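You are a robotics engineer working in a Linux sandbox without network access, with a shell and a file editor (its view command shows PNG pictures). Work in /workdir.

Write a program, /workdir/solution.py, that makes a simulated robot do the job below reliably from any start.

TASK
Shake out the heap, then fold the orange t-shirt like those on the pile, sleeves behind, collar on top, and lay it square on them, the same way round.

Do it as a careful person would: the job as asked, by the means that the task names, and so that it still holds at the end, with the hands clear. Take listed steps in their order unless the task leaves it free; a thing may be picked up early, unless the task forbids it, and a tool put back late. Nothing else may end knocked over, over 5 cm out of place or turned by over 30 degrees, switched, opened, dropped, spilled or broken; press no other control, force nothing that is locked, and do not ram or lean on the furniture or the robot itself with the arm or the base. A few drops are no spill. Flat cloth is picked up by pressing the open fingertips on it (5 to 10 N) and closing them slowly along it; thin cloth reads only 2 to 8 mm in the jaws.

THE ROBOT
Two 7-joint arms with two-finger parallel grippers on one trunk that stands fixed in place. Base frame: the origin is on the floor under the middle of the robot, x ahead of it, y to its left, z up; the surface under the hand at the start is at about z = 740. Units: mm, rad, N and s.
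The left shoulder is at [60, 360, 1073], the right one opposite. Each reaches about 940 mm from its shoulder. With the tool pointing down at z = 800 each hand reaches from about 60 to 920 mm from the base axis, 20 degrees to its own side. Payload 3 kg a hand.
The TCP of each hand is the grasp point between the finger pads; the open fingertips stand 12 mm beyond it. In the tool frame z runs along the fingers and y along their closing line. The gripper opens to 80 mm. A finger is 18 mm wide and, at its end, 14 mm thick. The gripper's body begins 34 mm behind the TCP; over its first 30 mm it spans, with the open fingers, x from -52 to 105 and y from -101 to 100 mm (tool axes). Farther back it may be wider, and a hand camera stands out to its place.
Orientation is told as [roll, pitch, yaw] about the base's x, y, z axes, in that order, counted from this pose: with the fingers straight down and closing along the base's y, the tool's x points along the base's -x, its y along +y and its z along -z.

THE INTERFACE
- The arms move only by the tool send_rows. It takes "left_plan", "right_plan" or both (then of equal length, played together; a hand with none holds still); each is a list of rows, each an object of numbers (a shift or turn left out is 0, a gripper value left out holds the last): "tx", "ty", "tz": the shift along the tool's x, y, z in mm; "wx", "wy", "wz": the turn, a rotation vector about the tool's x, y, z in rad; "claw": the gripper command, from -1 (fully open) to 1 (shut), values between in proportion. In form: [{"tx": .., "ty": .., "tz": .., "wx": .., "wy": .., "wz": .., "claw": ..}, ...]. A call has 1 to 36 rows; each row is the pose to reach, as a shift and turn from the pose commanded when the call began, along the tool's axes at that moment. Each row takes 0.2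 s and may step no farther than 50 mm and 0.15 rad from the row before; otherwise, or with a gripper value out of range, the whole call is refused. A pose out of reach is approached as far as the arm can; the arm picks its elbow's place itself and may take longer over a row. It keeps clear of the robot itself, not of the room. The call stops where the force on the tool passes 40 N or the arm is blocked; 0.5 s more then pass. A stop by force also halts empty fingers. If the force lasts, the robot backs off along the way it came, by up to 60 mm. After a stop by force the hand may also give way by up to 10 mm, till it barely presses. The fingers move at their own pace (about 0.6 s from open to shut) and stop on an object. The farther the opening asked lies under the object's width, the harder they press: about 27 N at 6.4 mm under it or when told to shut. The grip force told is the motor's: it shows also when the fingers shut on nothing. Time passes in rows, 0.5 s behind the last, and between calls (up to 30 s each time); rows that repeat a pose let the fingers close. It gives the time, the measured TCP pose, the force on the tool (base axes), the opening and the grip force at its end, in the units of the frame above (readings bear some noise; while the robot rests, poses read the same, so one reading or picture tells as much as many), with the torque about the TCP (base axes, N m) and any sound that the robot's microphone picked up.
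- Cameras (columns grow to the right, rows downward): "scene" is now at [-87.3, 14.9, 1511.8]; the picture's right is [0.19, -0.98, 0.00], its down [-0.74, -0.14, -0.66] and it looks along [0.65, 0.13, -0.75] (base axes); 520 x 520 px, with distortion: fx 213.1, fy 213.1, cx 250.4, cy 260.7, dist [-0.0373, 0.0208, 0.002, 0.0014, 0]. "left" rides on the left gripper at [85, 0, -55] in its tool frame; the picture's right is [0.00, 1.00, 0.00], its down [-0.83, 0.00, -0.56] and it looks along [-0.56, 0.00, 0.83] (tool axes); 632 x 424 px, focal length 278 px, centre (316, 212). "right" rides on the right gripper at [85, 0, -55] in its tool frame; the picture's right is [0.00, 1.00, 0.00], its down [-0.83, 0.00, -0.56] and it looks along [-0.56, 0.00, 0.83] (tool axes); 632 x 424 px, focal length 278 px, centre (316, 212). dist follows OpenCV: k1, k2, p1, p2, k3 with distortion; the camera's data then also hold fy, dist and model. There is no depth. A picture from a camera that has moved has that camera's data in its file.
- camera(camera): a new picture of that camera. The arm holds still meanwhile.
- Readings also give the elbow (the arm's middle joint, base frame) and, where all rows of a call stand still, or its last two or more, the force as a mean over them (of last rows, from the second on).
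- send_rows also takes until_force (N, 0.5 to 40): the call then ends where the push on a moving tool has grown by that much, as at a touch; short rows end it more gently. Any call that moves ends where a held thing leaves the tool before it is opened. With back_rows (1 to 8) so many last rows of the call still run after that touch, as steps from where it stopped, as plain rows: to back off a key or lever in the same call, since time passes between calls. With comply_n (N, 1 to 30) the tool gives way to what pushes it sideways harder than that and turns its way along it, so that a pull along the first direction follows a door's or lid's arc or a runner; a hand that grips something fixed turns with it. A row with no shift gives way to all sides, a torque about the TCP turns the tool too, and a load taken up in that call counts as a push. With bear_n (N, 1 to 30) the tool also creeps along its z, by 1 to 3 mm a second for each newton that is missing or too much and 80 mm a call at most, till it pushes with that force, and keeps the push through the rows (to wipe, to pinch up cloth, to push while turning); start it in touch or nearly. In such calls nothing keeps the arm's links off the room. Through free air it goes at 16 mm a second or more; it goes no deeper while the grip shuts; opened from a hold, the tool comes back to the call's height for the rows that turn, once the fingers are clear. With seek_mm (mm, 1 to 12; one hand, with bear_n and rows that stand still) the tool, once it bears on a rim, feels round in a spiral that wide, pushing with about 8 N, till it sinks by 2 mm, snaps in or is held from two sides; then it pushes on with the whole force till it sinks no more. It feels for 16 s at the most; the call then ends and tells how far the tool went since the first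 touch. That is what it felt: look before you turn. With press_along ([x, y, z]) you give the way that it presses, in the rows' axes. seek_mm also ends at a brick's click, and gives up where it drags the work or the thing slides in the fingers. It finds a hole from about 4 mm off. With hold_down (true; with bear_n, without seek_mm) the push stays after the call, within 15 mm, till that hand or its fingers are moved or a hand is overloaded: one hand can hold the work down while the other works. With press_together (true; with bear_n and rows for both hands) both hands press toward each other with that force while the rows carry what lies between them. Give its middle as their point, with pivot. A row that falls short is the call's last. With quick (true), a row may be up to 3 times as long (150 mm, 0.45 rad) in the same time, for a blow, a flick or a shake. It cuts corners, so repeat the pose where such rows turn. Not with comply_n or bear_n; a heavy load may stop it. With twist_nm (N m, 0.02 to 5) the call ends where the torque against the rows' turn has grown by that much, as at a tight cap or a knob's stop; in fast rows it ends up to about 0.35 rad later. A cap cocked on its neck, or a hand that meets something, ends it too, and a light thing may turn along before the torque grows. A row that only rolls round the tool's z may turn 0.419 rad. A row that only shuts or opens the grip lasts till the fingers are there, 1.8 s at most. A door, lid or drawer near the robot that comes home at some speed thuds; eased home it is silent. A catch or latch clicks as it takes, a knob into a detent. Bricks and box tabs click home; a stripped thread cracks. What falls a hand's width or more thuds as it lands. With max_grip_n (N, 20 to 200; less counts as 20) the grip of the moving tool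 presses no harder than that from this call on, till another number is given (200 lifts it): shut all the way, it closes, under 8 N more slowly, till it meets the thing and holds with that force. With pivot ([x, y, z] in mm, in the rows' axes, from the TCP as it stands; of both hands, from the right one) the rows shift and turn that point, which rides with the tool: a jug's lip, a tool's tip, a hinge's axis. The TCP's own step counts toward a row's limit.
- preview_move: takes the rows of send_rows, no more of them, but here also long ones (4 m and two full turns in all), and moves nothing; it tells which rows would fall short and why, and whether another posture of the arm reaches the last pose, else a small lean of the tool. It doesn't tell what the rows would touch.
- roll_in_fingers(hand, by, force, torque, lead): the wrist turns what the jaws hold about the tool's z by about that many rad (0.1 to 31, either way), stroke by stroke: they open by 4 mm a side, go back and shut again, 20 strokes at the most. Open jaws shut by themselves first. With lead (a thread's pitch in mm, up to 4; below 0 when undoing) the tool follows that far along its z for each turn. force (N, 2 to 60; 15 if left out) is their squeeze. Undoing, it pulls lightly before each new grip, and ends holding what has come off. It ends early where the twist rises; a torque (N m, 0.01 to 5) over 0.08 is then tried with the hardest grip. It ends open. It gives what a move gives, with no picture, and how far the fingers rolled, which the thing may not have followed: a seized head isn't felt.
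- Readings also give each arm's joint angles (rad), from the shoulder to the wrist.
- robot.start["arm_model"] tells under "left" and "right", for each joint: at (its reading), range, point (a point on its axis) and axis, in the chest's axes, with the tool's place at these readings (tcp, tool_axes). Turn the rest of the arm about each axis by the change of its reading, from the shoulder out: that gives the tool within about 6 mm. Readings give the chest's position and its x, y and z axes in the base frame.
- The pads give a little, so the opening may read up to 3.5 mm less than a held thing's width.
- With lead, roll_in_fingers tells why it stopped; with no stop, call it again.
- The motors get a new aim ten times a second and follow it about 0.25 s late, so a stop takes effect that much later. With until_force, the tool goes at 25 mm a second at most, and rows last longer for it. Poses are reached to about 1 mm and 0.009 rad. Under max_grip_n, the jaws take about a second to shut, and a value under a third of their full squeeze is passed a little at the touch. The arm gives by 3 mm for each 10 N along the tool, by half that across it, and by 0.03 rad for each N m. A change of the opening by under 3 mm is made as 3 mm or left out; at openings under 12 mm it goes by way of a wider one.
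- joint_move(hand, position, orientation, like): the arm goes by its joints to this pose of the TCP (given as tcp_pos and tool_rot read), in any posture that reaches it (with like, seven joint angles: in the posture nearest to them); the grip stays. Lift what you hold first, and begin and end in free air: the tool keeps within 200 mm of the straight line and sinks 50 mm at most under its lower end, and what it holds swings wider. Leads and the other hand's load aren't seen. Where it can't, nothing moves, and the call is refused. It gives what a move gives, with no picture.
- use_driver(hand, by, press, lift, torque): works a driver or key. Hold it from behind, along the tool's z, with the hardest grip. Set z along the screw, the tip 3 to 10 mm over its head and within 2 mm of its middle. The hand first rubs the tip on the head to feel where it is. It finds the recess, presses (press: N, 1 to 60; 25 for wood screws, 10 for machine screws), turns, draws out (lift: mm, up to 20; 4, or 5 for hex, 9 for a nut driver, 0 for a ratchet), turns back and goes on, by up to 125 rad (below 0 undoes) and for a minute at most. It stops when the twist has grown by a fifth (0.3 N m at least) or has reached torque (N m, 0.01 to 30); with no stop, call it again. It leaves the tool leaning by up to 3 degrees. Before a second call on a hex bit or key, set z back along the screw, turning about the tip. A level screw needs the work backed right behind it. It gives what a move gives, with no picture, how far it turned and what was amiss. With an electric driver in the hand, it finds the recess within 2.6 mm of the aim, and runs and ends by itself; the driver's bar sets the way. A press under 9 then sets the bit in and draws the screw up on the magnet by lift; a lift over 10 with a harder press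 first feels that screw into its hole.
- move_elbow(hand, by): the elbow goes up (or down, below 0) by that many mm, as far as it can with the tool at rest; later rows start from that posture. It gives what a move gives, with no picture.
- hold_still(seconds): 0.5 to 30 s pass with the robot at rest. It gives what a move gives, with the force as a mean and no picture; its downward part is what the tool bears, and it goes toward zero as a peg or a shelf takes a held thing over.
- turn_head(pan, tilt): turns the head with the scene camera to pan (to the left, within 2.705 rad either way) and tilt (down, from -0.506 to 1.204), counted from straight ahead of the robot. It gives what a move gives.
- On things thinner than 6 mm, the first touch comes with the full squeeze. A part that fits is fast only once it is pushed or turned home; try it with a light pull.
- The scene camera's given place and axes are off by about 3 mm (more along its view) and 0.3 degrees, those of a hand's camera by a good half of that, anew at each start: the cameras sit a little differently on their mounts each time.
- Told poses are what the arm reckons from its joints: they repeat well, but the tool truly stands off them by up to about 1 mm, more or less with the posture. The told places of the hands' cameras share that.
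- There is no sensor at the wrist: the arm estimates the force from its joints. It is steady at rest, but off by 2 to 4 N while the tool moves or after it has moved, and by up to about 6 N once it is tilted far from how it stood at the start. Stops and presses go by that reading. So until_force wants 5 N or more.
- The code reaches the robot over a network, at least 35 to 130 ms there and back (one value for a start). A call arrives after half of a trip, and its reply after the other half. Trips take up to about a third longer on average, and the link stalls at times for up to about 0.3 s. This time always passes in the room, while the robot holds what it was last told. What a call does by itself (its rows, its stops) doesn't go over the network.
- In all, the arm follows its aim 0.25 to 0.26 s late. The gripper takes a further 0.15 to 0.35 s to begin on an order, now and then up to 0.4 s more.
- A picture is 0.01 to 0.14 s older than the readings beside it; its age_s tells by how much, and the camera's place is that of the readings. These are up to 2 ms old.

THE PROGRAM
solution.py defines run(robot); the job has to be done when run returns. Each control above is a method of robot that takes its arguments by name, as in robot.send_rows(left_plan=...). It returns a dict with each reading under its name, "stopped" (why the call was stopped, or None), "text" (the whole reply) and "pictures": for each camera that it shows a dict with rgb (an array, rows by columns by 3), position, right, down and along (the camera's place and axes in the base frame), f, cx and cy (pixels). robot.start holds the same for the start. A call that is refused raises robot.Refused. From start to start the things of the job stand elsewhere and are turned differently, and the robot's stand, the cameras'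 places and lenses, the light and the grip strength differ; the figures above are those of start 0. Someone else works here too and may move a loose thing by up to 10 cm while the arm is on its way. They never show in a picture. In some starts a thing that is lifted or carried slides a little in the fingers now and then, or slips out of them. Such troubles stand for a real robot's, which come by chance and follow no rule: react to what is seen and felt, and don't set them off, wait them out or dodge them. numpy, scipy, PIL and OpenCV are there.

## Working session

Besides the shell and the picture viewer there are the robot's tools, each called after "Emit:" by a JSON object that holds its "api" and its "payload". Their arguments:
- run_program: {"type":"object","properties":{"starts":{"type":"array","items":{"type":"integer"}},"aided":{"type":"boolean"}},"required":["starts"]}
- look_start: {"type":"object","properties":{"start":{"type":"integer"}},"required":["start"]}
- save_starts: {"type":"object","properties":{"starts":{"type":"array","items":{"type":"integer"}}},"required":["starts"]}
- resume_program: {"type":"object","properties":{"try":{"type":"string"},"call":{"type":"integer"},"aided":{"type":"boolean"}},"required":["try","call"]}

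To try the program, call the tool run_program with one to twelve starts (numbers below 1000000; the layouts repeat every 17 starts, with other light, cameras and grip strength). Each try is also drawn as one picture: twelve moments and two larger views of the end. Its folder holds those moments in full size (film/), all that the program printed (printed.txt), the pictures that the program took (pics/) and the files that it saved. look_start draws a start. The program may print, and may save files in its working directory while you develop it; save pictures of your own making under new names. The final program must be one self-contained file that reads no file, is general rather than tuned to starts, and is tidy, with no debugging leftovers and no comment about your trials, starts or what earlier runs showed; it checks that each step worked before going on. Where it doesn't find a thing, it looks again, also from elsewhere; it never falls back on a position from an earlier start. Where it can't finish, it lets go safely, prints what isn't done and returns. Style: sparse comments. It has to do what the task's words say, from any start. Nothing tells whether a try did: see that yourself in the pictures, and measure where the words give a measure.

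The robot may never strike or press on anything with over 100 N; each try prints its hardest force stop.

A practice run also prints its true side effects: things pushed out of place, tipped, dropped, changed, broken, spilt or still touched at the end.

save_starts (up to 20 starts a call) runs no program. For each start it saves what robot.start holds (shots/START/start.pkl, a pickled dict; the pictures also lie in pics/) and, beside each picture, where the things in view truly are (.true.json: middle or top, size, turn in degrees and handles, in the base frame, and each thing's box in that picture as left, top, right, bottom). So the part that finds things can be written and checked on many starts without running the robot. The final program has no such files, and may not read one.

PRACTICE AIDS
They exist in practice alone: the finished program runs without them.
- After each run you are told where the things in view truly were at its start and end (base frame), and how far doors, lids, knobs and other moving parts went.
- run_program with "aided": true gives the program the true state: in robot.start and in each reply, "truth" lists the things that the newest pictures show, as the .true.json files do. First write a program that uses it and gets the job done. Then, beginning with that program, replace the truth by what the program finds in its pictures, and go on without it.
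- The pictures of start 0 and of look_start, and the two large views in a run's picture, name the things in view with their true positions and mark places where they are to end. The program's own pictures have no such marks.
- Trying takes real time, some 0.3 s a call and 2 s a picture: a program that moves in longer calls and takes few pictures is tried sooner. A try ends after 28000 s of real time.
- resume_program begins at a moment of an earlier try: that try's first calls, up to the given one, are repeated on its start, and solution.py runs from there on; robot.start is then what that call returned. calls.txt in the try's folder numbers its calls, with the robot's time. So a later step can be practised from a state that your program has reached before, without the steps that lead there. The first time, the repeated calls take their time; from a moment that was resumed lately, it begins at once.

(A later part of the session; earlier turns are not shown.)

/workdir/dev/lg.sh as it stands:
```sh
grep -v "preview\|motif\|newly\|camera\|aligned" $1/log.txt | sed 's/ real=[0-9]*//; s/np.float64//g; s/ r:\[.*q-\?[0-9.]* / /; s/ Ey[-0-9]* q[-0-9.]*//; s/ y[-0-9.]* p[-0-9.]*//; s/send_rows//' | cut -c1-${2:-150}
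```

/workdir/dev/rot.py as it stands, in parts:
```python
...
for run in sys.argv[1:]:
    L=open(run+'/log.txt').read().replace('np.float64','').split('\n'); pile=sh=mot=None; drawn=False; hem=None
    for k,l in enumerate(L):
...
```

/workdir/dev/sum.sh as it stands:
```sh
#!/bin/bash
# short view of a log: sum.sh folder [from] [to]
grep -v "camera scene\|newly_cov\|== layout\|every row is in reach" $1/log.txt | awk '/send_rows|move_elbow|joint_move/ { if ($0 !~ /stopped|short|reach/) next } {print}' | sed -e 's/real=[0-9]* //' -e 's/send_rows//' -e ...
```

```bash
cd /workdir; python3 dev/rot.py runs/049_*; python3 dev/ends.py runs/049_*; sed -e 's/real=[0-9]* //' -e 's/np.float64//g' runs/049_start277/log.txt | awk '/>> fold_sides/{f=1} f' | grep -v "preview\|scene\|newly" | cut -c1-260 | head -70
```

```text
049_start257  2 behind  -16 aside -324 ang -0.05 L 216 motif u -13 hem u  61 mang -0.06 -> rot -0.08 off  -3   9
049_start259  4 behind -125 aside -378 ang -0.08 L 212 motif u -11 hem u  70 mang  0.07 -> rot  0.04 off  -4   3
049_start260  5 behind  -81 aside -536 ang -0.20 L 215 motif u -14 hem u  70 mang -0.07 -> rot  0.01 off   6   6
049_start261  6 behind  -14 aside -312 ang  0.10 L 222 motif u -13 hem u  54 mang  0.07 -> rot  0.12 off   5  -1
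049_start262  7 behind   -7 aside -316 ang -0.19 L 220 motif u -22 hem u  72 mang -0.01 -> rot  0.05 off  10   6
049_start264  9 behind -111 aside -483 ang -0.02 L 222 motif u -11 hem u  57 mang  0.10 -> rot -0.04 off  -4   1
049_start269 14 behind   -4 aside -358 ang -0.01 L 225 motif u  -4 hem u  59 mang  0.06 -> rot  0.10 off   4   2
049_start270 15 behind  -15 aside -321 ang  0.00 L 210 motif u -17 hem u  81 mang -0.08 -> rot  0.00 off   5   4
049_start271 16 behind   27 aside -318 ang  0.25 L 225 motif u -13 hem u  64 mang  0.02 -> rot  0.12 off   8   6
049_start276  4 behind -128 aside -377 ang -0.05 L 211 motif u -10 hem u  74 mang -0.04 -> rot  0.05 off   1   2
049_start280  8 behind -100 aside -364 ang -0.09 L 219 motif u -14 hem u  56 mang  0.04 -> rot  0.06 off  -1   1
[-5.20750e+01 -3.71442e+02 -3.10000e-02  2.17909e+02 -1.28840e+01
  6.54280e+01  9.00000e-03  4.00000e-02  2.44300e+00  3.46400e+00] [5.4390e+01 7.0039e+01 1.1900e-01 5.1950e+00 4.3190e+00 8.2660e+00
 6.1000e-02 6.2000e-02 4.6910e+00 2.7540e+00]
[ 0.31  0.35  0.44  0.46  0.17 -0.16  0.36  1.    0.57 -0.4 ]
049_start257 lay 2 shirt in pile [ -16. -324.] ang -0.05 w 171.0 grip [ 3. 39.] 8.9 8.2 end [ 6. 25.] 853 centre [-4, 11] neck [106, 2] [9.0, 12.0]
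049_start259 lay 4 shirt in pile [-125. -378.] ang -0.08 w 175.0 grip [ 3. 41.] 8.8 7.8 end [ 5. 28.] 852 centre [-2, 1] neck [110, 9] [4.0, 16.0]
049_start260 lay 5 shirt in pile [ -81. -536.] ang -0.20 w 172.0 grip [ 2. 39.] 7.8 7.0 end [ 6. 24.] 850 centre [-2, 0] neck [109, 1] [6.0, 7.0]
049_start261 lay 6 shirt in pile [ -14. -312.] ang 0.10 w 173.0 grip [ 2. 42.] 8.8 7.9 end [ 5. 27.] 850 centre [-4, -6] neck [115, 4] [5.0, 14.0]
049_start262 lay 7 shirt in pile [  -7. -316.] ang -0.19 w 175.0 grip [ 3. 42.] 9.0 8.4 end [ 4. 27.] 854 centre [2, 10] neck [119, 10] [9.0, 15.0]
049_start264 lay 9 shirt in pile [-111. -483.] ang -0.02 w 179.0 grip [ 3. 43.] 10.3 9.2 end [ 4. 29.] 853 centre [-9, 1] neck [107, 6] [4.0, 18.0]
049_start269 lay 14 shirt in pile [  -4. -358.] ang -0.01 w 167.0 grip [ 4. 38.] 8.7 7.8 end [ 4. 22.] 851 centre [1, -6] neck [118, 10] [4.0, 12.0]
049_start270 lay 15 shirt in pile [ -15. -321.] ang 0.00 w 185.0 grip [ 3. 46.] 8.2 7.5 end [ 4. 31.] 853 centre [1, -2] neck [113, -9] [5.0, 6.0]
049_start271 lay 16 shirt in pile [  27. -318.] ang 0.25 w 179.0 grip [ 4. 44.] 8.1 6.6 end [ 6. 29.] 857 centre [-1, -3] neck [119, 7] [8.0, 6.0]
049_start276 lay 4 shirt in pile [-128. -377.] ang -0.05 w 175.0 grip [ 3. 41.] 7.2 6.4 end [ 5. 27.] 853 centre [0, -4] neck [114, -7] [2.0, 16.0]
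049_start280 lay 8 shirt in pile [-100. -364.] ang -0.09 w 173.0 grip [ 3. 39.] 8.8 8.2 end [ 5. 26.] 849 centre [-5, 3] neck [116, -3] [2.0, 8.0]
>> fold_sides
== aligned (([751, 180], (0.001)), 'ends', [-386, 0], {1: [159, 157, 157, 157, 157, 157, 159, 159, 161, 161, 161, 205, 213, 223, 233, 229, 193, 173, -37, 0], -1: [161, 157, 157, 157, 157, 159, 159, 159, 161, 161, 161, 171, 195, 217, 237, 241, 205, 187, 99, 0]}
== choose {'right': ([724, 27], [0.0, -0.15], 70), 'left': ([426, -21], [-0.27, -0.42], 16)}
55 send_rows  t=123.9 l:[425, -20, 850] y-0.27 p-0.42 w32.1 g0 Fz1 Ey174 q2.4 r:[724, 28, 850] y0.00 p-0.15 w32.1 g0 Fz1 Ey-231 q0.2 
57 send_rows  t=125.4 l:[426, -22, 791] y-0.27 p-0.42 w32.1 g0 Fz-1 Ey140 q2.6 r:[724, 26, 790] y0.00 p-0.15 w32.1 g0 Fz1 Ey-224 q0.2 
58 send_rows {'until_force': 9.0} t=127.3 l:[426, -21, 760] y-0.27 p-0.42 w32.1 g0 Fz1 Ey123 q2.7 r:[725, 27, 761] y0.00 p-0.15 w32.1 g0 Fz2 Ey-218 q0.2 
59 send_rows {'bear_n': 7.0} t=128.6 l:[428, -21, 757] y-0.27 p-0.42 w32.1 g0 Fz-0 Ey122 q2.7 r:[725, 28, 757] y0.00 p-0.15 w32.1 g0 Fz5 Ey-218 q0.2 
60 send_rows {'bear_n': 7.0, 'max_grip_n': 60} t=130.5 l:[433, -9, 757] y-0.27 p-0.43 w3.3 g5 Fz7 Ey125 q2.7 r:[726, 43, 757] y0.00 p-0.16 w3.0 g35 Fz7 Ey-211 q0.2 
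61 send_rows {'bear_n': 7.0} t=131.7 l:[433, -9, 757] y-0.27 p-0.43 w3.3 g4 Fz6 Ey125 q2.7 r:[726, 43, 757] y0.00 p-0.16 w3.0 g35 Fz7 Ey-211 q0.2 
62 send_rows  t=132.9 l:[429, 22, 810] y-0.27 p-0.41 w2.7 g4 Fz-3 Ey167 q2.6 r:[724, 57, 790] y0.00 p-0.15 w3.0 g36 Fz0 Ey-207 q0.2 
63 send_rows  t=135.9 l:[427, 180, 772] y-0.27 p-0.42 w2.7 g3 Fz-0 Ey191 q2.6 r:[723, 145, 766] y0.00 p-0.24 w3.0 g35 Fz3 Ey-167 q0.2 
64 send_rows  t=137.2 l:[427, 180, 771] y-0.27 p-0.41 w27.9 g0 Fz-1 Ey194 q2.6 r:[722, 145, 765] y0.00 p-0.24 w27.9 g0 Fz1 Ey-167 q0.2 
65 send_rows  t=139.3 l:[427, 200, 849] y-0.28 p-0.42 w27.9 g0 Fz1 Ey278 q2.3 r:[721, 174, 851] y0.00 p-0.29 w27.9 g0 Fz1 Ey-162 q0.2 
66 send_rows  t=142.6 l:[426, 405, 940] y-0.27 p-0.42 w80.1 g0 Fz-2 Ey329 q1.1 r:[721, 175, 940] y0.00 p-0.29 w80.1 g0 Fz0 Ey-167 q0.2 
67 send_rows  t=144.9 l:[437, 383, 964] y-0.22 p-0.34 w80.1 g0 Fz-2 Ey318 q1.1 r:[641, 29, 980] y0.00 p-0.21 w80.1 g0 Fz2 Ey-262 q0.2  left hand out of reach, approached as far as the arm can: row 4 (row 4: joint 6, 7 at its end (1 is at the shoulder); short b
PRINT setback: a hand fell short of its goal
>> let_go
68 send_rows  t=147.1 l:[437, 383, 964] y-0.22 p-0.34 w45.0 g0 Fz-3 Ey318 q1.1 r:[641, 28, 981] y0.00 p-0.21 w45.0 g0 Fz1 Ey-262 q0.2 
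69 send_rows  t=147.9 l:[437, 383, 964] y-0.22 p-0.34 w45.0 g0 Fz-3 Ey318 q1.1 r:[641, 28, 980] y0.00 p-0.21 w45.0 g0 Fz1 Ey-262 q0.2 
70 send_rows  t=148.7 l:[437, 383, 964] y-0.22 p-0.34 w45.0 g0 Fz-3 Ey318 q1.1 r:[641, 28, 980] y0.00 p-0.21 w45.0 g0 Fz1 Ey-262 q0.2 
71 send_rows  t=150.0 l:[437, 383, 964] y-0.22 p-0.34 w80.1 g0 Fz-3 Ey318 q1.1 r:[641, 28, 980] y0.00 p-0.21 w80.1 g0 Fz1 Ey-262 q0.2 
72 send_rows  t=150.9 l:[438, 382, 965] y-0.21 p-0.34 w80.1 g0 Fz-0 Ey316 q1.1 r:[621, -9, 990] y0.00 p-0.19 w80.1 g0 Fz1 Ey-281 q0.2  left hand out of reach, approached as far as the arm can: row 1 (row 1: joint 6, 7 at its end (1 is at the shoulder); short b
>> shake_out
73 send_rows  t=152.6 l:[439, 380, 965] y-0.21 p-0.34 w80.1 g0 Fz0 Ey314 q1.2 r:[601, -45, 1001] y-0.01 p-0.16 w80.1 g0 Fz0 Ey-297 q0.2  left hand out of reach, approached as far as the arm can: row 1 (row 1: joint 6, 7 at its end (1 is at the shoulder); short
PRINT trying again: a hand fell short of its goal
>> let_go
74 send_rows  t=153.9 l:[439, 380, 965] y-0.21 p-0.34 w45.0 g0 Fz0 Ey314 q1.2 r:[601, -45, 1001] y0.00 p-0.16 w45.0 g0 Fz0 Ey-297 q0.2 
75 send_rows  t=154.7 l:[439, 380, 965] y-0.21 p-0.34 w45.0 g0 Fz0 Ey314 q1.2 r:[601, -45, 1001] y0.00 p-0.16 w45.0 g0 Fz0 Ey-297 q0.2 
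76 send_rows  t=155.5 l:[439, 380, 965] y-0.21 p-0.34 w45.0 g0 Fz0 Ey314 q1.2 r:[601, -45, 1001] y0.00 p-0.16 w45.0 g0 Fz0 Ey-297 q0.2 
77 send_rows  t=156.8 l:[439, 380, 965] y-0.21 p-0.34 w80.1 g0 Fz0 Ey314 q1.2 r:[601, -45, 1001] y0.00 p-0.16 w80.1 g0 Fz0 Ey-297 q0.2 
78 send_rows  t=157.7 l:[438, 380, 965] y-0.21 p-0.34 w80.1 g0 Fz-1 Ey314 q1.1 r:[580, -84, 1010] y-0.00 p-0.15 w80.1 g0 Fz2 Ey-311 q0.2  left hand out of reach, approached as far as the arm can: row 1 (row 1: joint 6, 7 at its end (1 is at the shoulder); shor
PRINT setback: a hand fell short of its goal
>> let_go
79 send_rows  t=159.0 l:[438, 380, 965] y-0.21 p-0.34 w45.0 g0 Fz-1 Ey314 q1.2 r:[581, -82, 1010] y-0.00 p-0.14 w45.0 g0 Fz2 Ey-311 q0.2 
80 send_rows  t=159.8 l:[438, 380, 965] y-0.21 p-0.34 w45.0 g0 Fz-1 Ey314 q1.2 r:[581, -82, 1010] y-0.00 p-0.14 w45.0 g0 Fz2 Ey-311 q0.2 
81 send_rows  t=160.6 l:[438, 380, 965] y-0.21 p-0.34 w45.0 g0 Fz-1 Ey314 q1.2 r:[581, -82, 1010] y-0.00 p-0.14 w45.0 g0 Fz2 Ey-311 q0.2 
82 send_rows  t=161.8 l:[438, 380, 965] y-0.21 p-0.34 w80.1 g0 Fz-1 Ey314 q1.2 r:[581, -82, 1010] y-0.00 p-0.14 w80.1 g0 Fz2 Ey-311 q0.2 
83 send_rows  t=162.7 l:[439, 379, 965] y-0.21 p-0.34 w80.1 g0 Fz-1 Ey314 q1.2 r:[560, -119, 1021] y0.00 p-0.12 w80.1 g0 Fz2 Ey-323 q0.2  left hand out of reach, approached as far as the arm can: row 1 (row 1: joint 6, 7 at its end (1 is at the shoulder); shor
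>> shake_out
84 send_rows  t=163.5 l:[439, 379, 965] y-0.21 p-0.34 w80.1 g0 Fz0 Ey313 q1.2 r:[545, -147, 1027] y0.00 p-0.11 w80.1 g0 Fz0 Ey-330 q0.2  left hand out of reach, approached as far as the arm can: row 1 (row 1: joint 6, 7 at its end (1 is at the shoulder); short
PRINT trying again: a hand fell short of its goal
>> let_go
85 send_rows  t=164.8 l:[439, 378, 965] y-0.21 p-0.34 w45.0 g0 Fz0 Ey312 q1.1 r:[545, -147, 1028] y0.00 p-0.11 w45.0 g0 Fz0 Ey-331 q0.2 
86 send_rows  t=165.6 l:[439, 378, 965] y-0.21 p-0.34 w45.0 g0 Fz0 Ey312 q1.1 r:[545, -147, 1028] y0.00 p-0.11 w45.0 g0 Fz0 Ey-330 q0.2 
87 send_rows  t=166.4 l:[439, 378, 965] y-0.21 p-0.34 w45.0 g0 Fz0 Ey312 q1.1 r:[545, -147, 1028] y0.00 p-0.11 w45.0 g0 Fz0 Ey-330 q0.2 
88 send_rows  t=167.7 l:[439, 378, 965] y-0.21 p-0.34 w80.1 g0 Fz0 Ey312 q1.1 r:[545, -147, 1028] y0.00 p-0.11 w80.1 g0 Fz0 Ey-330 q0.2 
89 send_rows  t=168.5 l:[440, 378, 965] y-0.21 p-0.34 w80.1 g0 Fz-1 Ey313 q1.1 r:[528, -178, 1036] y-0.01 p-0.09 w80.1 g0 Fz0 Ey-339 q0.2  left hand out of reach, approached as far as the arm can: row 1 (row 1: joint 6, 7 at its end (1 is at the shoulder); sho
PRINT setback: a hand fell short of its goal
>> let_go
90 send_rows  t=169.8 l:[439, 378, 965] y-0.21 p-0.34 w45.0 g0 Fz-1 Ey312 q1.1 r:[527, -179, 1037] y0.00 p-0.09 w45.0 g0 Fz0 Ey-339 q0.2 
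91 send_rows  t=170.6 l:[439, 378, 965] y-0.21 p-0.34 w45.0 g0 Fz-1 Ey312 q1.1 r:[527, -179, 1037] y0.00 p-0.09 w45.0 g0 Fz0 Ey-339 q0.2 
92 send_rows  t=171.4 l:[439, 378, 965] y-0.21 p-0.34 w45.0 g0 Fz-1 Ey312 q1.1 r:[527, -179, 1037] y0.00 p-0.09 w45.0 g0 Fz0 Ey-339 q0.2 
93 send_rows  t=172.7 l:[439, 378, 965] y-0.21 p-0.34 w80.1 g0 Fz-1 Ey312 q1.1 r:[527, -179, 1037] y0.00 p-0.09 w80.1 g0 Fz0 Ey-339 q0.2 
94 send_rows  t=173.5 l:[439, 378, 965] y-0.21 p-0.34 w80.1 g0 Fz-0 Ey312 q1.1 r:[509, -211, 1046] y0.00 p-0.07 w80.1 g0 Fz1 Ey-347 q0.1  left hand out of reach, approached as far as the arm can: row 1 (row 1: joint 6, 7 at its end (1 is at the shoulder); shor
>> shake_out
95 send_rows  t=174.3 l:[440, 377, 965] y-0.21 p-0.34 w80.1 g0 Fz0 Ey311 q1.2 r:[501, -227, 1050] y0.00 p-0.07 w80.1 g0 Fz1 Ey-350 q0.1  left hand out of reach, approached as far as the arm can: row 1 (row 1: joint 6, 7 at its end (1 is at the shoulder); short
PRINT trying again: a hand fell short of its goal
>> let_go
96 send_rows  t=175.6 l:[440, 377, 965] y-0.21 p-0.34 w45.0 g0 Fz0 Ey311 q1.2 r:[501, -227, 1050] y0.00 p-0.07 w45.0 g0 Fz1 Ey-350 q0.1 
97 send_rows  t=176.4 l:[440, 377, 965] y-0.21 p-0.34 w45.0 g0 Fz0 Ey311 q1.2 r:[501, -227, 1050] y0.00 p-0.07 w45.0 g0 Fz1 Ey-350 q0.1 
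98 send_rows  t=177.2 l:[440, 377, 965] y-0.21 p-0.34 w45.0 g0 Fz0 Ey311 q1.2 r:[501, -227, 1050] y0.00 p-0.07 w45.0 g0 Fz1 Ey-350 q0.1 
99 send_rows  t=178.5 l:[440, 377, 965] y-0.21 p-0.34 w80.1 g0 Fz0 Ey311 q1.2 r:[501, -227, 1050] y0.00 p-0.07 w80.1 g0 Fz1 Ey-350 q0.1 
100 send_rows  t=180.1 l:[440, 377, 965] y-0.21 p-0.34 w80.1 g0 Fz-1 Ey312 q1.2 r:[486, -255, 1057] y-0.01 p-0.05 w80.1 g0 Fz1 Ey-356 q0.1  left hand out of reach, approached as far as the arm can: row 1 (row 1: joint 6, 7 at its end (1 is at the shoulder); sh
PRINT setback: a hand fell short of its goal
>> let_go
101 send_rows  t=182.3 l:[440, 377, 965] y-0.20 p-0.34 w45.0 g0 Fz0 Ey310 q1.2 r:[486, -254, 1057] y-0.01 p-0.05 w45.0 g0 Fz1 Ey-356 q0.1 
102 send_rows  t=183.1 l:[440, 377, 965] y-0.20 p-0.34 w45.0 g0 Fz0 Ey310 q1.2 r:[486, -254, 1057] y-0.01 p-0.05 w45.0 g0 Fz1 Ey-356 q0.1 
103 send_rows  t=183.9 l:[440, 377, 965] y-0.20 p-0.34 w45.0 g0 Fz0 Ey310 q1.2 r:[486, -254, 1057] y-0.01 p-0.05 w45.0 g0 Fz1 Ey-356 q0.1 
104 send_rows  t=185.3 l:[440, 377, 965] y-0.20 p-0.34 w80.1 g0 Fz0 Ey310 q1.2 r:[486, -255, 1057] y-0.01 p-0.05 w80.1 g0 Fz1 Ey-356 q0.1 
105 send_rows  t=186.3 l:[440, 376, 965] y-0.20 p-0.34 w80.1 g0 Fz-2 Ey310 q1.2 r:[474, -276, 1063] y-0.01 p-0.03 w80.1 g0 Fz1 Ey-360 q0.1  left hand out of reach, approached as far as the arm can: row 1 (row 1: joint 6, 7 at its end (1 is at the shoulder); sh
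```

```bash
cd /workdir; python3 dev/pk.py v/out.png 6 runs/049_start{259,260,280,257,261,262,264,269,270,271,276}
```

```text
(no output)
```

View /workdir/v/out.png

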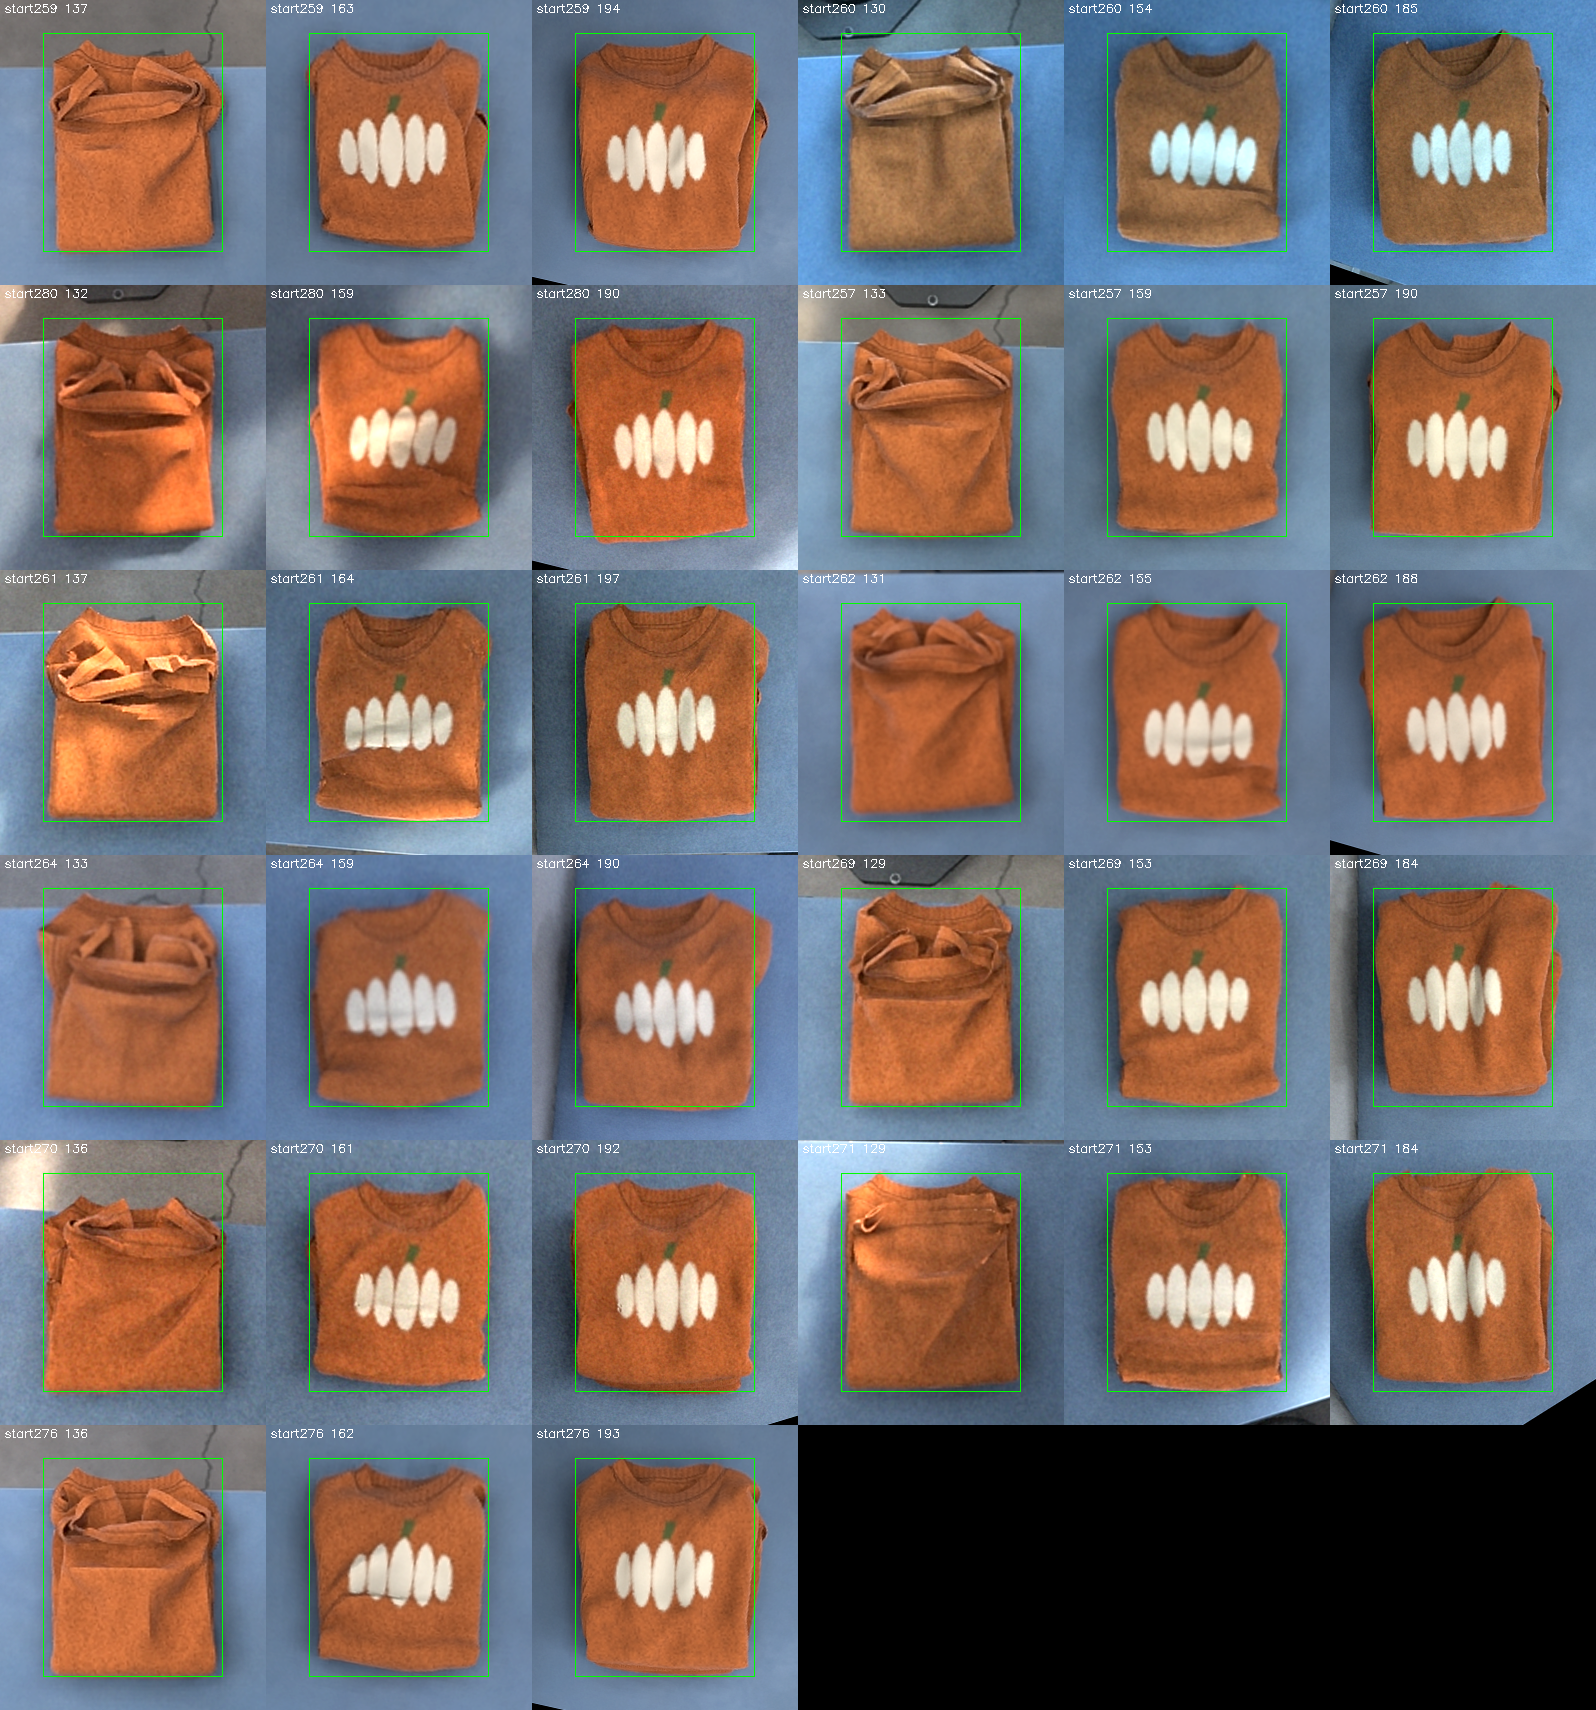

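```bash
cd /workdir; W=200 bash dev/sum.sh runs/049_start264 | awk '/PRINT setback/{f=1} f' | grep -v "motif\|preview" | cut -c1-200 | head -120; grep -h -B1 joint_move runs/049*/log.txt | grep -A1 " 9[34][0-9]\] y" | sed -e 's/real=[0-9]* //' | cut -c1-170 | head
```

```text
PRINT setback: the shirt does not lie square on the pile
>> let_go
>> shake_out
164 camera left own [[852,525,786],[884,389,785],[855,451,789],[832,472,794]] neck [910,477,783] open 0.29 top 820.0
166 camera left own [[852,525,786],[884,389,785],[855,451,789],[832,472,794]] neck [910,477,783] open 0.29 top 820.0
168 camera left own [[852,525,786],[884,389,785],[855,451,789],[832,472,794]] neck [910,477,783] open 0.29 top 820.0
170 camera left own [[852,525,786],[884,389,785],[855,451,789],[832,472,794]] neck [910,477,783] open 0.29 top 820.0
172 camera left own [[852,525,786],[884,389,785],[855,451,789],[832,472,794]] neck [910,477,783] open 0.29 top 820.0
>> fetch_from_pile
== choose {'left': ([764,457],[-1.57,0.0],20)}
>> trail
191 camera left own [[583,68,742],[621,-51,752],[685,44,753],[608,114,741]] neck [639,137,747] open 0.26 top 807.0
== hems (0,[])
>> spread_by_tips
== choose {'left': ([613,227],[-1.58,0.0],60),'right': ([610,-29],[1.56,0.0],144)}
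198  {'bear_n': 7.0,'max_grip_n': 60} t=361.7 l:[614,226,761] y-1.58 p-0.01 w13.8 g3 Fz5 Ey326 q0.1 r:[610,-29,753] y1.56 p0.00 w13.0 g0 Fz2 Ey-253 q0.2 stopped in row 4 (left hand): the held thing le
200  {'bear_n': 5.6000000000000005,'max_grip_n': 60} t=365.0 l:[613,226,761] y-1.58 p0.00 w7.0 g22 Fz3 Ey325 q0.1 r:[610,-29,753] y1.55 p0.00 w3.5 g29 Fz2 Ey-253 q0.2 stopped in row 6 (right hand): th
205  {'until_force': 5} t=377.5 l:[619,208,1255] y-1.67 p0.00 w7.0 g21 Fz-1 Ey336 q0.2 r:[584,-131,1253] y1.47 p0.00 w3.5 g29 Fz1 Ey-324 q0.3 stopped in row 18 (right hand): the force on the tool chan
215 camera left own [[670,2,742],[501,-142,746],[740,79,749],[628,88,746]] neck [604,118,756] open 0.4 top 785.0
== hems (0,[])
>> spread_by_tips
== choose {'left': ([707,118],[-2.25,0.0],139),'right': ([519,-114],[0.89,0.0],88)}
227  {'until_force': 5} t=425.7 l:[618,208,1255] y-1.67 p0.00 w3.5 g26 Fz0 Ey335 q0.2 r:[583,-132,1256] y1.47 p-0.00 w2.7 g29 Fz1 Ey-324 q0.2 stopped in row 10 (right hand): the force on the tool chan
236 camera left own [[763,-188,742],[470,-131,724],[564,203,753],[732,118,741]] neck [705,243,742] open 0.85 top 761.0
== hems (10,[([618,-165],(-1.78)),([621,-165],(-1.745)),([615,-163],(-1.815))])
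>> spread_by_hem
>> spread_by_tips
== choose {'left': ([750,218],[-1.57,0.0],44),'right': ([751,-173],[1.58,0.0],70)}
258 camera left own [[508,-173,743],[770,-132,743],[803,203,745],[684,128,753]] neck [556,267,742] open 0.73 top 761.0
== hems (9,[([638,-149],(-1.466)),([636,-149],(-1.501)),([640,-147],(-1.431))])
>> spread_by_hem
>> spread_by_tips
== choose {'left': ([785,193],[-2.22,0.0],72),'right': ([519,-155],[0.92,0.0],48)}
278 camera left own [[492,-182,752],[728,-32,756],[552,267,760],[795,-107,750]] neck [742,151,742] open 0.57 top 779.0
== hems (0,[])
>> spread_by_tips
== choose {'left': ([554,253],[-1.02,0.0],74),'right': ([774,-101],[2.13,0.0],142)}
297 camera left own [[822,-124,742],[817,190,748],[530,282,750],[517,-178,752]] neck [618,59,746] open 0.7 top 778.0
== hems (8,[([823,38],(0.0)),([824,35],(-0.035)),([823,40],(0.035))])
>> spread_by_hem
== choose {'left': ([799,177],[-1.56,0.0],75),'right': ([801,-103],[1.58,0.0],138)}
316 camera left own [[798,-145,742],[835,173,742],[487,234,741],[484,-189,725]] neck [484,59,664] open 0.83 top 763.0
== hems (8,[([828,14],(-0.105)),([828,17],(-0.07)),([827,12],(-0.14))])
>> turn_over
== choose {'left': ([814,157],[-2.83,0.15],106),'right': ([528,222],[-0.22,-0.3],73)}
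328  {'until_force': 5} t=657.4 l:[618,199,1255] y-1.37 p-0.00 w2.7 g29 Fz-0 Ey333 q0.2 r:[586,-122,1255] y1.47 p-0.00 w8.4 g6 Fz0 Ey-350 q1.2 stopped in row 8 (right hand): the force on the tool chan
338 camera left own [[817,241,742],[522,231,742],[491,-128,739],[727,-64,741]] neck [660,-188,742] open 0.87 top 764.0
== hems (8,[([666,235],(1.571)),([664,235],(1.606)),([669,235],(1.536))])
>> spread_by_hem
== choose {'left': ([795,215],[-2.86,0.0],44),'right': ([541,211],[0.02,0.0],144)}
363 camera left own [[813,159,747],[786,-135,751],[481,-137,750],[522,178,755]] neck [477,43,694] open 0.8 top 768.0
== hems (8,[([832,-6],(-0.14)),([832,-4],(-0.105)),([833,-1],(-0.07))])
== aligned (([833,-4],(-0.114)),'ends',[-364,0],{1: [162,157,157,158,159,158,160,160,159,161,170,178,182,188,191,195,187,157,0,0],-1: [159,159,158,158,158,158,159,159,159,160,162,180,189,197,203,210,1
== lies_ready True
== aligned (([833,-4],(-0.114)),'ends',[-364,0],{1: [162,157,157,158,159,158,160,160,159,161,170,178,182,188,191,195,187,157,0,0],-1: [159,159,158,158,158,158,159,159,159,160,162,180,189,197,203,210,1
>> fold_sides
== aligned (([833,-4],(-0.114)),'ends',[-364,0],{1: [162,157,157,158,159,158,160,160,159,161,170,178,182,188,191,195,187,157,0,0],-1: [159,159,158,158,158,158,159,159,159,160,162,180,191,197,203,210,1
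== choose {'right': ([789,-152],[-0.11,-0.15],98),'left': ([526,-149],[-0.11,-0.3],37)}
PRINT trying again: no cloth in the right hand
>> let_go
378 camera left own [[813,158,747],[788,-131,753],[488,-126,752],[522,177,754]] neck [478,44,693] open 0.78 top 765.0
== aligned (([833,-5],(-0.119)),'ends',[-363,0],{1: [161,156,158,159,159,159,160,160,160,161,170,176,182,186,191,195,189,156,0,0],-1: [150,152,153,153,154,154,155,155,155,156,158,175,179,183,194,202,9
== choose {'right': ([789,-145],[-0.12,0.0],104),'left': ([527,-142],[-0.12,-0.3],43)}
PRINT trying again: no cloth in the right hand
>> let_go
393 camera left own [[813,158,747],[789,-130,753],[487,-125,754],[522,177,754]] neck [478,44,693] open 0.79 top 767.0
== aligned (([834,-4],(-0.113)),'ends',[-363,0],{1: [162,156,157,158,159,159,160,160,160,162,169,178,183,187,192,196,190,155,0,0],-1: [149,153,155,154,154,154,154,155,155,155,155,172,176,180,189,199,9
== choose {'right': ([792,-143],[-0.11,-0.3],73),'left': ([529,-142],[-0.11,-0.42],32)}
PRINT dev: time is up
66 send_rows  t=145.3 l:[447, 392, 940] y-0.30 p-0.42 w79.9 g0 Fz-1 Ey408 q2.7 r:[721, 162, 939] y-0.03 p-0.24 w79.9 g0 Fz0 Ey-166 q0.2 
67 joint_move {'hand': 'left'} t=151.6 l:[480, 300, 1060] y-0.00 p0.00 w79.9 g0 Fz-1 Ey364 q0.0 r:[721, 162, 939] y-0.03 p-0.24 w79.9 g0 Fz-0 Ey-166 q0.2 
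--
```

```bash
cd /workdir; sed -e 's/real=[0-9]* //' -e 's/np.float64//g' runs/049_start264/log.txt | awk '/^363 camera/{f=1} f' | grep "send_rows" | cut -c1-330 | head -22; ls runs/049_start264/pics | tail -16 | tr '\n' ' '; grep -c "no cloth" runs/04[1-9]*/log.txt | grep -v ":0"; cat dev/tv.py | head -30
```

```text
365 send_rows  t=748.0 l:[527, -150, 850] y-0.12 p-0.30 w31.6 g0 Fz0 Ey181 q0.1 r:[788, -151, 849] y-0.11 p-0.15 w31.9 g0 Fz2 Ey-288 q0.1 
367 send_rows  t=749.3 l:[527, -149, 790] y-0.11 p-0.30 w31.6 g0 Fz-0 Ey163 q0.1 r:[789, -151, 790] y-0.11 p-0.15 w31.9 g0 Fz2 Ey-284 q0.1 
368 send_rows {'until_force': 9.0} t=751.1 l:[526, -149, 760] y-0.11 p-0.30 w31.6 g0 Fz0 Ey153 q0.0 r:[788, -152, 760] y-0.12 p-0.15 w31.9 g0 Fz2 Ey-280 q0.1 
369 send_rows {'bear_n': 7.0} t=752.3 l:[527, -149, 757] y-0.11 p-0.30 w31.6 g0 Fz6 Ey152 q0.0 r:[789, -152, 758] y-0.12 p-0.16 w31.9 g0 Fz6 Ey-280 q0.1 
370 send_rows {'bear_n': 7.0, 'max_grip_n': 60} t=754.1 l:[529, -136, 757] y-0.12 p-0.30 w5.4 g4 Fz8 Ey158 q0.0 r:[792, -138, 758] y-0.12 p-0.15 w0.0 g22 Fz8 Ey-273 q0.0 
371 send_rows {'bear_n': 7.0} t=755.3 l:[529, -135, 757] y-0.12 p-0.30 w5.4 g4 Fz7 Ey158 q0.0 r:[792, -138, 758] y-0.12 p-0.15 w0.0 g23 Fz6 Ey-273 q0.0 
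372 send_rows  t=757.6 l:[529, -136, 758] y-0.12 p-0.30 w45.1 g0 Fz2 Ey158 q0.0 r:[792, -138, 760] y-0.12 p-0.15 w45.1 g0 Fz1 Ey-273 q0.1 
373 send_rows  t=759.2 l:[529, -136, 758] y-0.12 p-0.30 w45.1 g0 Fz3 Ey158 q0.0 r:[790, -138, 965] y-0.12 p-0.15 w45.4 g0 Fz0 Ey-286 q0.1 
374 send_rows  t=760.4 l:[529, -133, 845] y-0.12 p-0.30 w45.1 g0 Fz1 Ey187 q0.1 r:[790, -138, 965] y-0.12 p-0.15 w45.4 g0 Fz1 Ey-286 q0.1 
375 send_rows  t=762.2 l:[530, 91, 940] y-0.12 p-0.30 w79.9 g0 Fz0 Ey309 q0.1 r:[790, -138, 965] y-0.12 p-0.15 w79.9 g0 Fz1 Ey-286 q0.1 
376 send_rows  t=765.6 l:[480, 300, 1061] y0.00 p0.00 w79.9 g0 Fz-0 Ey374 q-0.1 r:[441, -341, 1078] y-0.00 p-0.00 w79.9 g0 Fz2 Ey-367 q-0.0 
377 send_rows  t=767.8 l:[625, 27, 1189] y0.00 p0.20 w79.9 g0 Fz-0 Ey258 q0.1 r:[440, -340, 1080] y-0.00 p-0.00 w79.9 g0 Fz1 Ey-366 q-0.0 
380 send_rows  t=773.0 l:[526, -142, 850] y-0.12 p-0.30 w32.1 g0 Fz1 Ey179 q0.1 r:[786, -143, 849] y-0.12 p0.00 w31.6 g0 Fz0 Ey-283 q0.1 
382 send_rows  t=774.5 l:[528, -141, 790] y-0.12 p-0.30 w32.1 g0 Fz1 Ey160 q0.0 r:[789, -146, 789] y-0.12 p0.00 w31.6 g0 Fz1 Ey-280 q0.1 
383 send_rows {'until_force': 9.0} t=777.0 l:[526, -142, 760] y-0.12 p-0.30 w32.1 g0 Fz2 Ey149 q-0.0 r:[789, -146, 761] y-0.12 p-0.00 w31.6 g0 Fz2 Ey-278 q0.1 
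384 send_rows {'bear_n': 7.0} t=778.2 l:[527, -142, 758] y-0.12 p-0.30 w32.1 g0 Fz5 Ey148 q-0.0 r:[789, -145, 759] y-0.12 p-0.00 w31.6 g0 Fz5 Ey-278 q0.1 
385 send_rows {'bear_n': 7.0, 'max_grip_n': 60} t=780.0 l:[530, -129, 757] y-0.12 p-0.30 w5.7 g4 Fz7 Ey154 q-0.0 r:[792, -132, 759] y-0.12 p-0.00 w0.0 g23 Fz6 Ey-272 q0.1 
386 send_rows {'bear_n': 7.0} t=781.2 l:[530, -129, 757] y-0.12 p-0.30 w5.7 g4 Fz7 Ey154 q-0.0 r:[792, -131, 758] y-0.12 p-0.00 w0.0 g23 Fz7 Ey-272 q0.1 
387 send_rows  t=783.5 l:[530, -129, 759] y-0.12 p-0.30 w44.6 g0 Fz2 Ey154 q-0.0 r:[791, -132, 759] y-0.12 p-0.00 w44.8 g0 Fz2 Ey-272 q0.1 
388 send_rows  t=785.1 l:[530, -129, 758] y-0.12 p-0.30 w44.6 g0 Fz2 Ey154 q-0.0 r:[791, -130, 965] y-0.12 p-0.00 w45.1 g0 Fz1 Ey-281 q0.1 
389 send_rows  t=786.3 l:[530, -127, 844] y-0.12 p-0.30 w44.6 g0 Fz0 Ey183 q0.0 r:[791, -130, 965] y-0.12 p-0.00 w45.1 g0 Fz1 Ey-281 q0.1 
390 send_rows  t=788.1 l:[529, 99, 940] y-0.12 p-0.30 w79.7 g0 Fz-0 Ey310 q0.0 r:[791, -131, 965] y-0.12 p-0.00 w79.9 g0 Fz1 Ey-281 q0.1 
440_scene.json 440_scene.png 443_scene.json 443_scene.png 455_left.json 455_left.png 456_scene.json 456_scene.png 459_scene.json 459_scene.png 471_left.json 471_left.png 472_scene.json 472_scene.png 476_scene.json 476_scene.png runs/042_start172/log.txt:1
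runs/042_start178/log.txt:1
runs/043_start209/log.txt:1
runs/044_start229/log.txt:1
runs/049_start264/log.txt:2
import sys, json, numpy as np, cv2
sys.path.insert(0,'/workdir/dev')
from base import project
def load(f):
    p=json.load(open(f[:-4]+'.json'))
    p={k:(np.array(v,float) if isinstance(v,list) else v) for k,v in p.items()}
    p['rgb']=cv2.imread(f)[:,:,::-1].copy(); return p
def top(f,z=743,x0=300,x1=1000,y0=-300,y1=500,s=1.0,grid=True):
    p=load(f)
    X,Y=np.meshgrid(np.arange(x1,x0,-1/s),np.arange(y1,y0,-1/s),indexing='ij')
    uv=project(p,np.stack([X,Y,np.full_like(X,z)],-1)).astype(np.float32)
    im=cv2.remap(p['rgb'],uv[...,0],uv[...,1],cv2.INTER_CUBIC)
    im=np.ascontiguousarray(np.clip(im*(140/np.percentile(p['rgb'],75)),0,255).astype(np.uint8))
    if grid:
        for x in range(int(np.ceil(x0/100))*100,int(x1),100):
            for y in range(int(np.ceil(y0/100))*100,int(y1),100):
                cv2.drawMarker(im,(int((y1-y)*s),int((x1-x)*s)),(255,255,0),cv2.MARKER_CROSS,5)
            cv2.putText(im,str(x),(2,int((x1-x)*s)),0,0.35,(255,255,0))
        for y in range(int(np.ceil(y0/100))*100,int(y1),100): cv2.putText(im,str(y),(int((y1-y)*s),im.shape[0]-3),0,0.35,(255,255,0))
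    cv2.putText(im,'/'.join(f.split('/')[-3:]).replace('pics/',''),(30,12),0,0.4,(255,255,255))
    return im
def sheet(ims,cols,out):
    h=max(i.shape[0] for i in ims); w=max(i.shape[1] for i in ims)
    W=np.zeros((((len(ims)+cols-1)//cols)*h,cols*w,3),np.uint8)
    for k,i in enumerate(ims): W[(k//cols)*h:(k//cols)*h+i.shape[0],(k%cols)*w:(k%cols)*w+i.shape[1]]=i
    cv2.imwrite(out,W[:,:,::-1])
if __name__=='__main__':
    out,cols,s,box=sys.argv[1],int(sys.argv[2]),float(sys.argv[3]),[float(v) for v in sys.argv[4].split(',')]
    sheet([top(f,box[4] if len(box)>4 else 743,*box[:4],s=s) for f in sys.argv[5:]],cols,out)
```

```bash
cd /workdir; python3 dev/tv.py v/out.png 3 1.2 440,880,-280,260 runs/049_start264/pics/{439,455,471}_left.png; grep -B14 "no cloth" runs/04[234]*/log.txt | grep "choose\|no cloth\|>>\|max_grip" | sed -e 's/real=[0-9]* //' | cut -c1-260
```

```text
runs/042_start172/log.txt-== choose {'left': ([607, 158], [-1.67, 0.0], 20), 'right': ([735, 5], [2.27, 0.0], 104)}
runs/042_start172/log.txt-21 send_rows {'bear_n': 7.0, 'max_grip_n': 60} t=32.4 l:[608, 157, 758] y-1.68 p0.00 w8.2 g4 Fz7 Ey297 q0.1 r:[736, 4, 755] y2.27 p0.00 w7.0 g4 Fz7 Ey-227 q0.2 
runs/042_start172/log.txt:PRINT trying again: no cloth in the left hand
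runs/042_start178/log.txt-== choose {'right': ([780, -143], [0.03, -0.15], 98), 'left': ([483, -177], [-0.24, -0.3], 22)}
runs/042_start178/log.txt-77 send_rows {'bear_n': 7.0, 'max_grip_n': 60} t=152.3 l:[488, -166, 758] y-0.24 p-0.31 w0.0 g23 Fz8 Ey150 q0.1 r:[782, -129, 756] y0.03 p-0.16 w3.8 g11 Fz8 Ey-268 q0.0 
runs/042_start178/log.txt:PRINT trying again: no cloth in the left hand
runs/043_start209/log.txt-== choose {'right': ([721, 25], [-0.02, -0.15], 68), 'left': ([422, -10], [-0.02, -0.15], 10)}
runs/043_start209/log.txt-116 send_rows {'bear_n': 7.0, 'max_grip_n': 60} t=238.4 l:[424, 1, 783] y-0.03 p-0.15 w0.0 g32 Fz8 Ey239 q0.2 r:[725, 39, 757] y-0.03 p-0.15 w0.4 g0 Fz2 Ey-202 q0.1 
runs/043_start209/log.txt:PRINT trying again: no cloth in the right hand
runs/044_start229/log.txt->> fold_sides
runs/044_start229/log.txt-== choose {'left': ([799, 171], [-0.0, 0.0], 22), 'right': ([501, 217], [-0.0, -0.15], 85)}
runs/044_start229/log.txt-60 send_rows {'bear_n': 7.0, 'max_grip_n': 60} t=122.2 l:[800, 157, 756] y-0.01 p-0.01 w0.0 g27 Fz8 Ey284 q0.1 r:[502, 203, 756] y-0.01 p-0.15 w3.2 g8 Fz6 Ey-148 q0.3 
runs/044_start229/log.txt:PRINT trying again: no cloth in the left hand
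```

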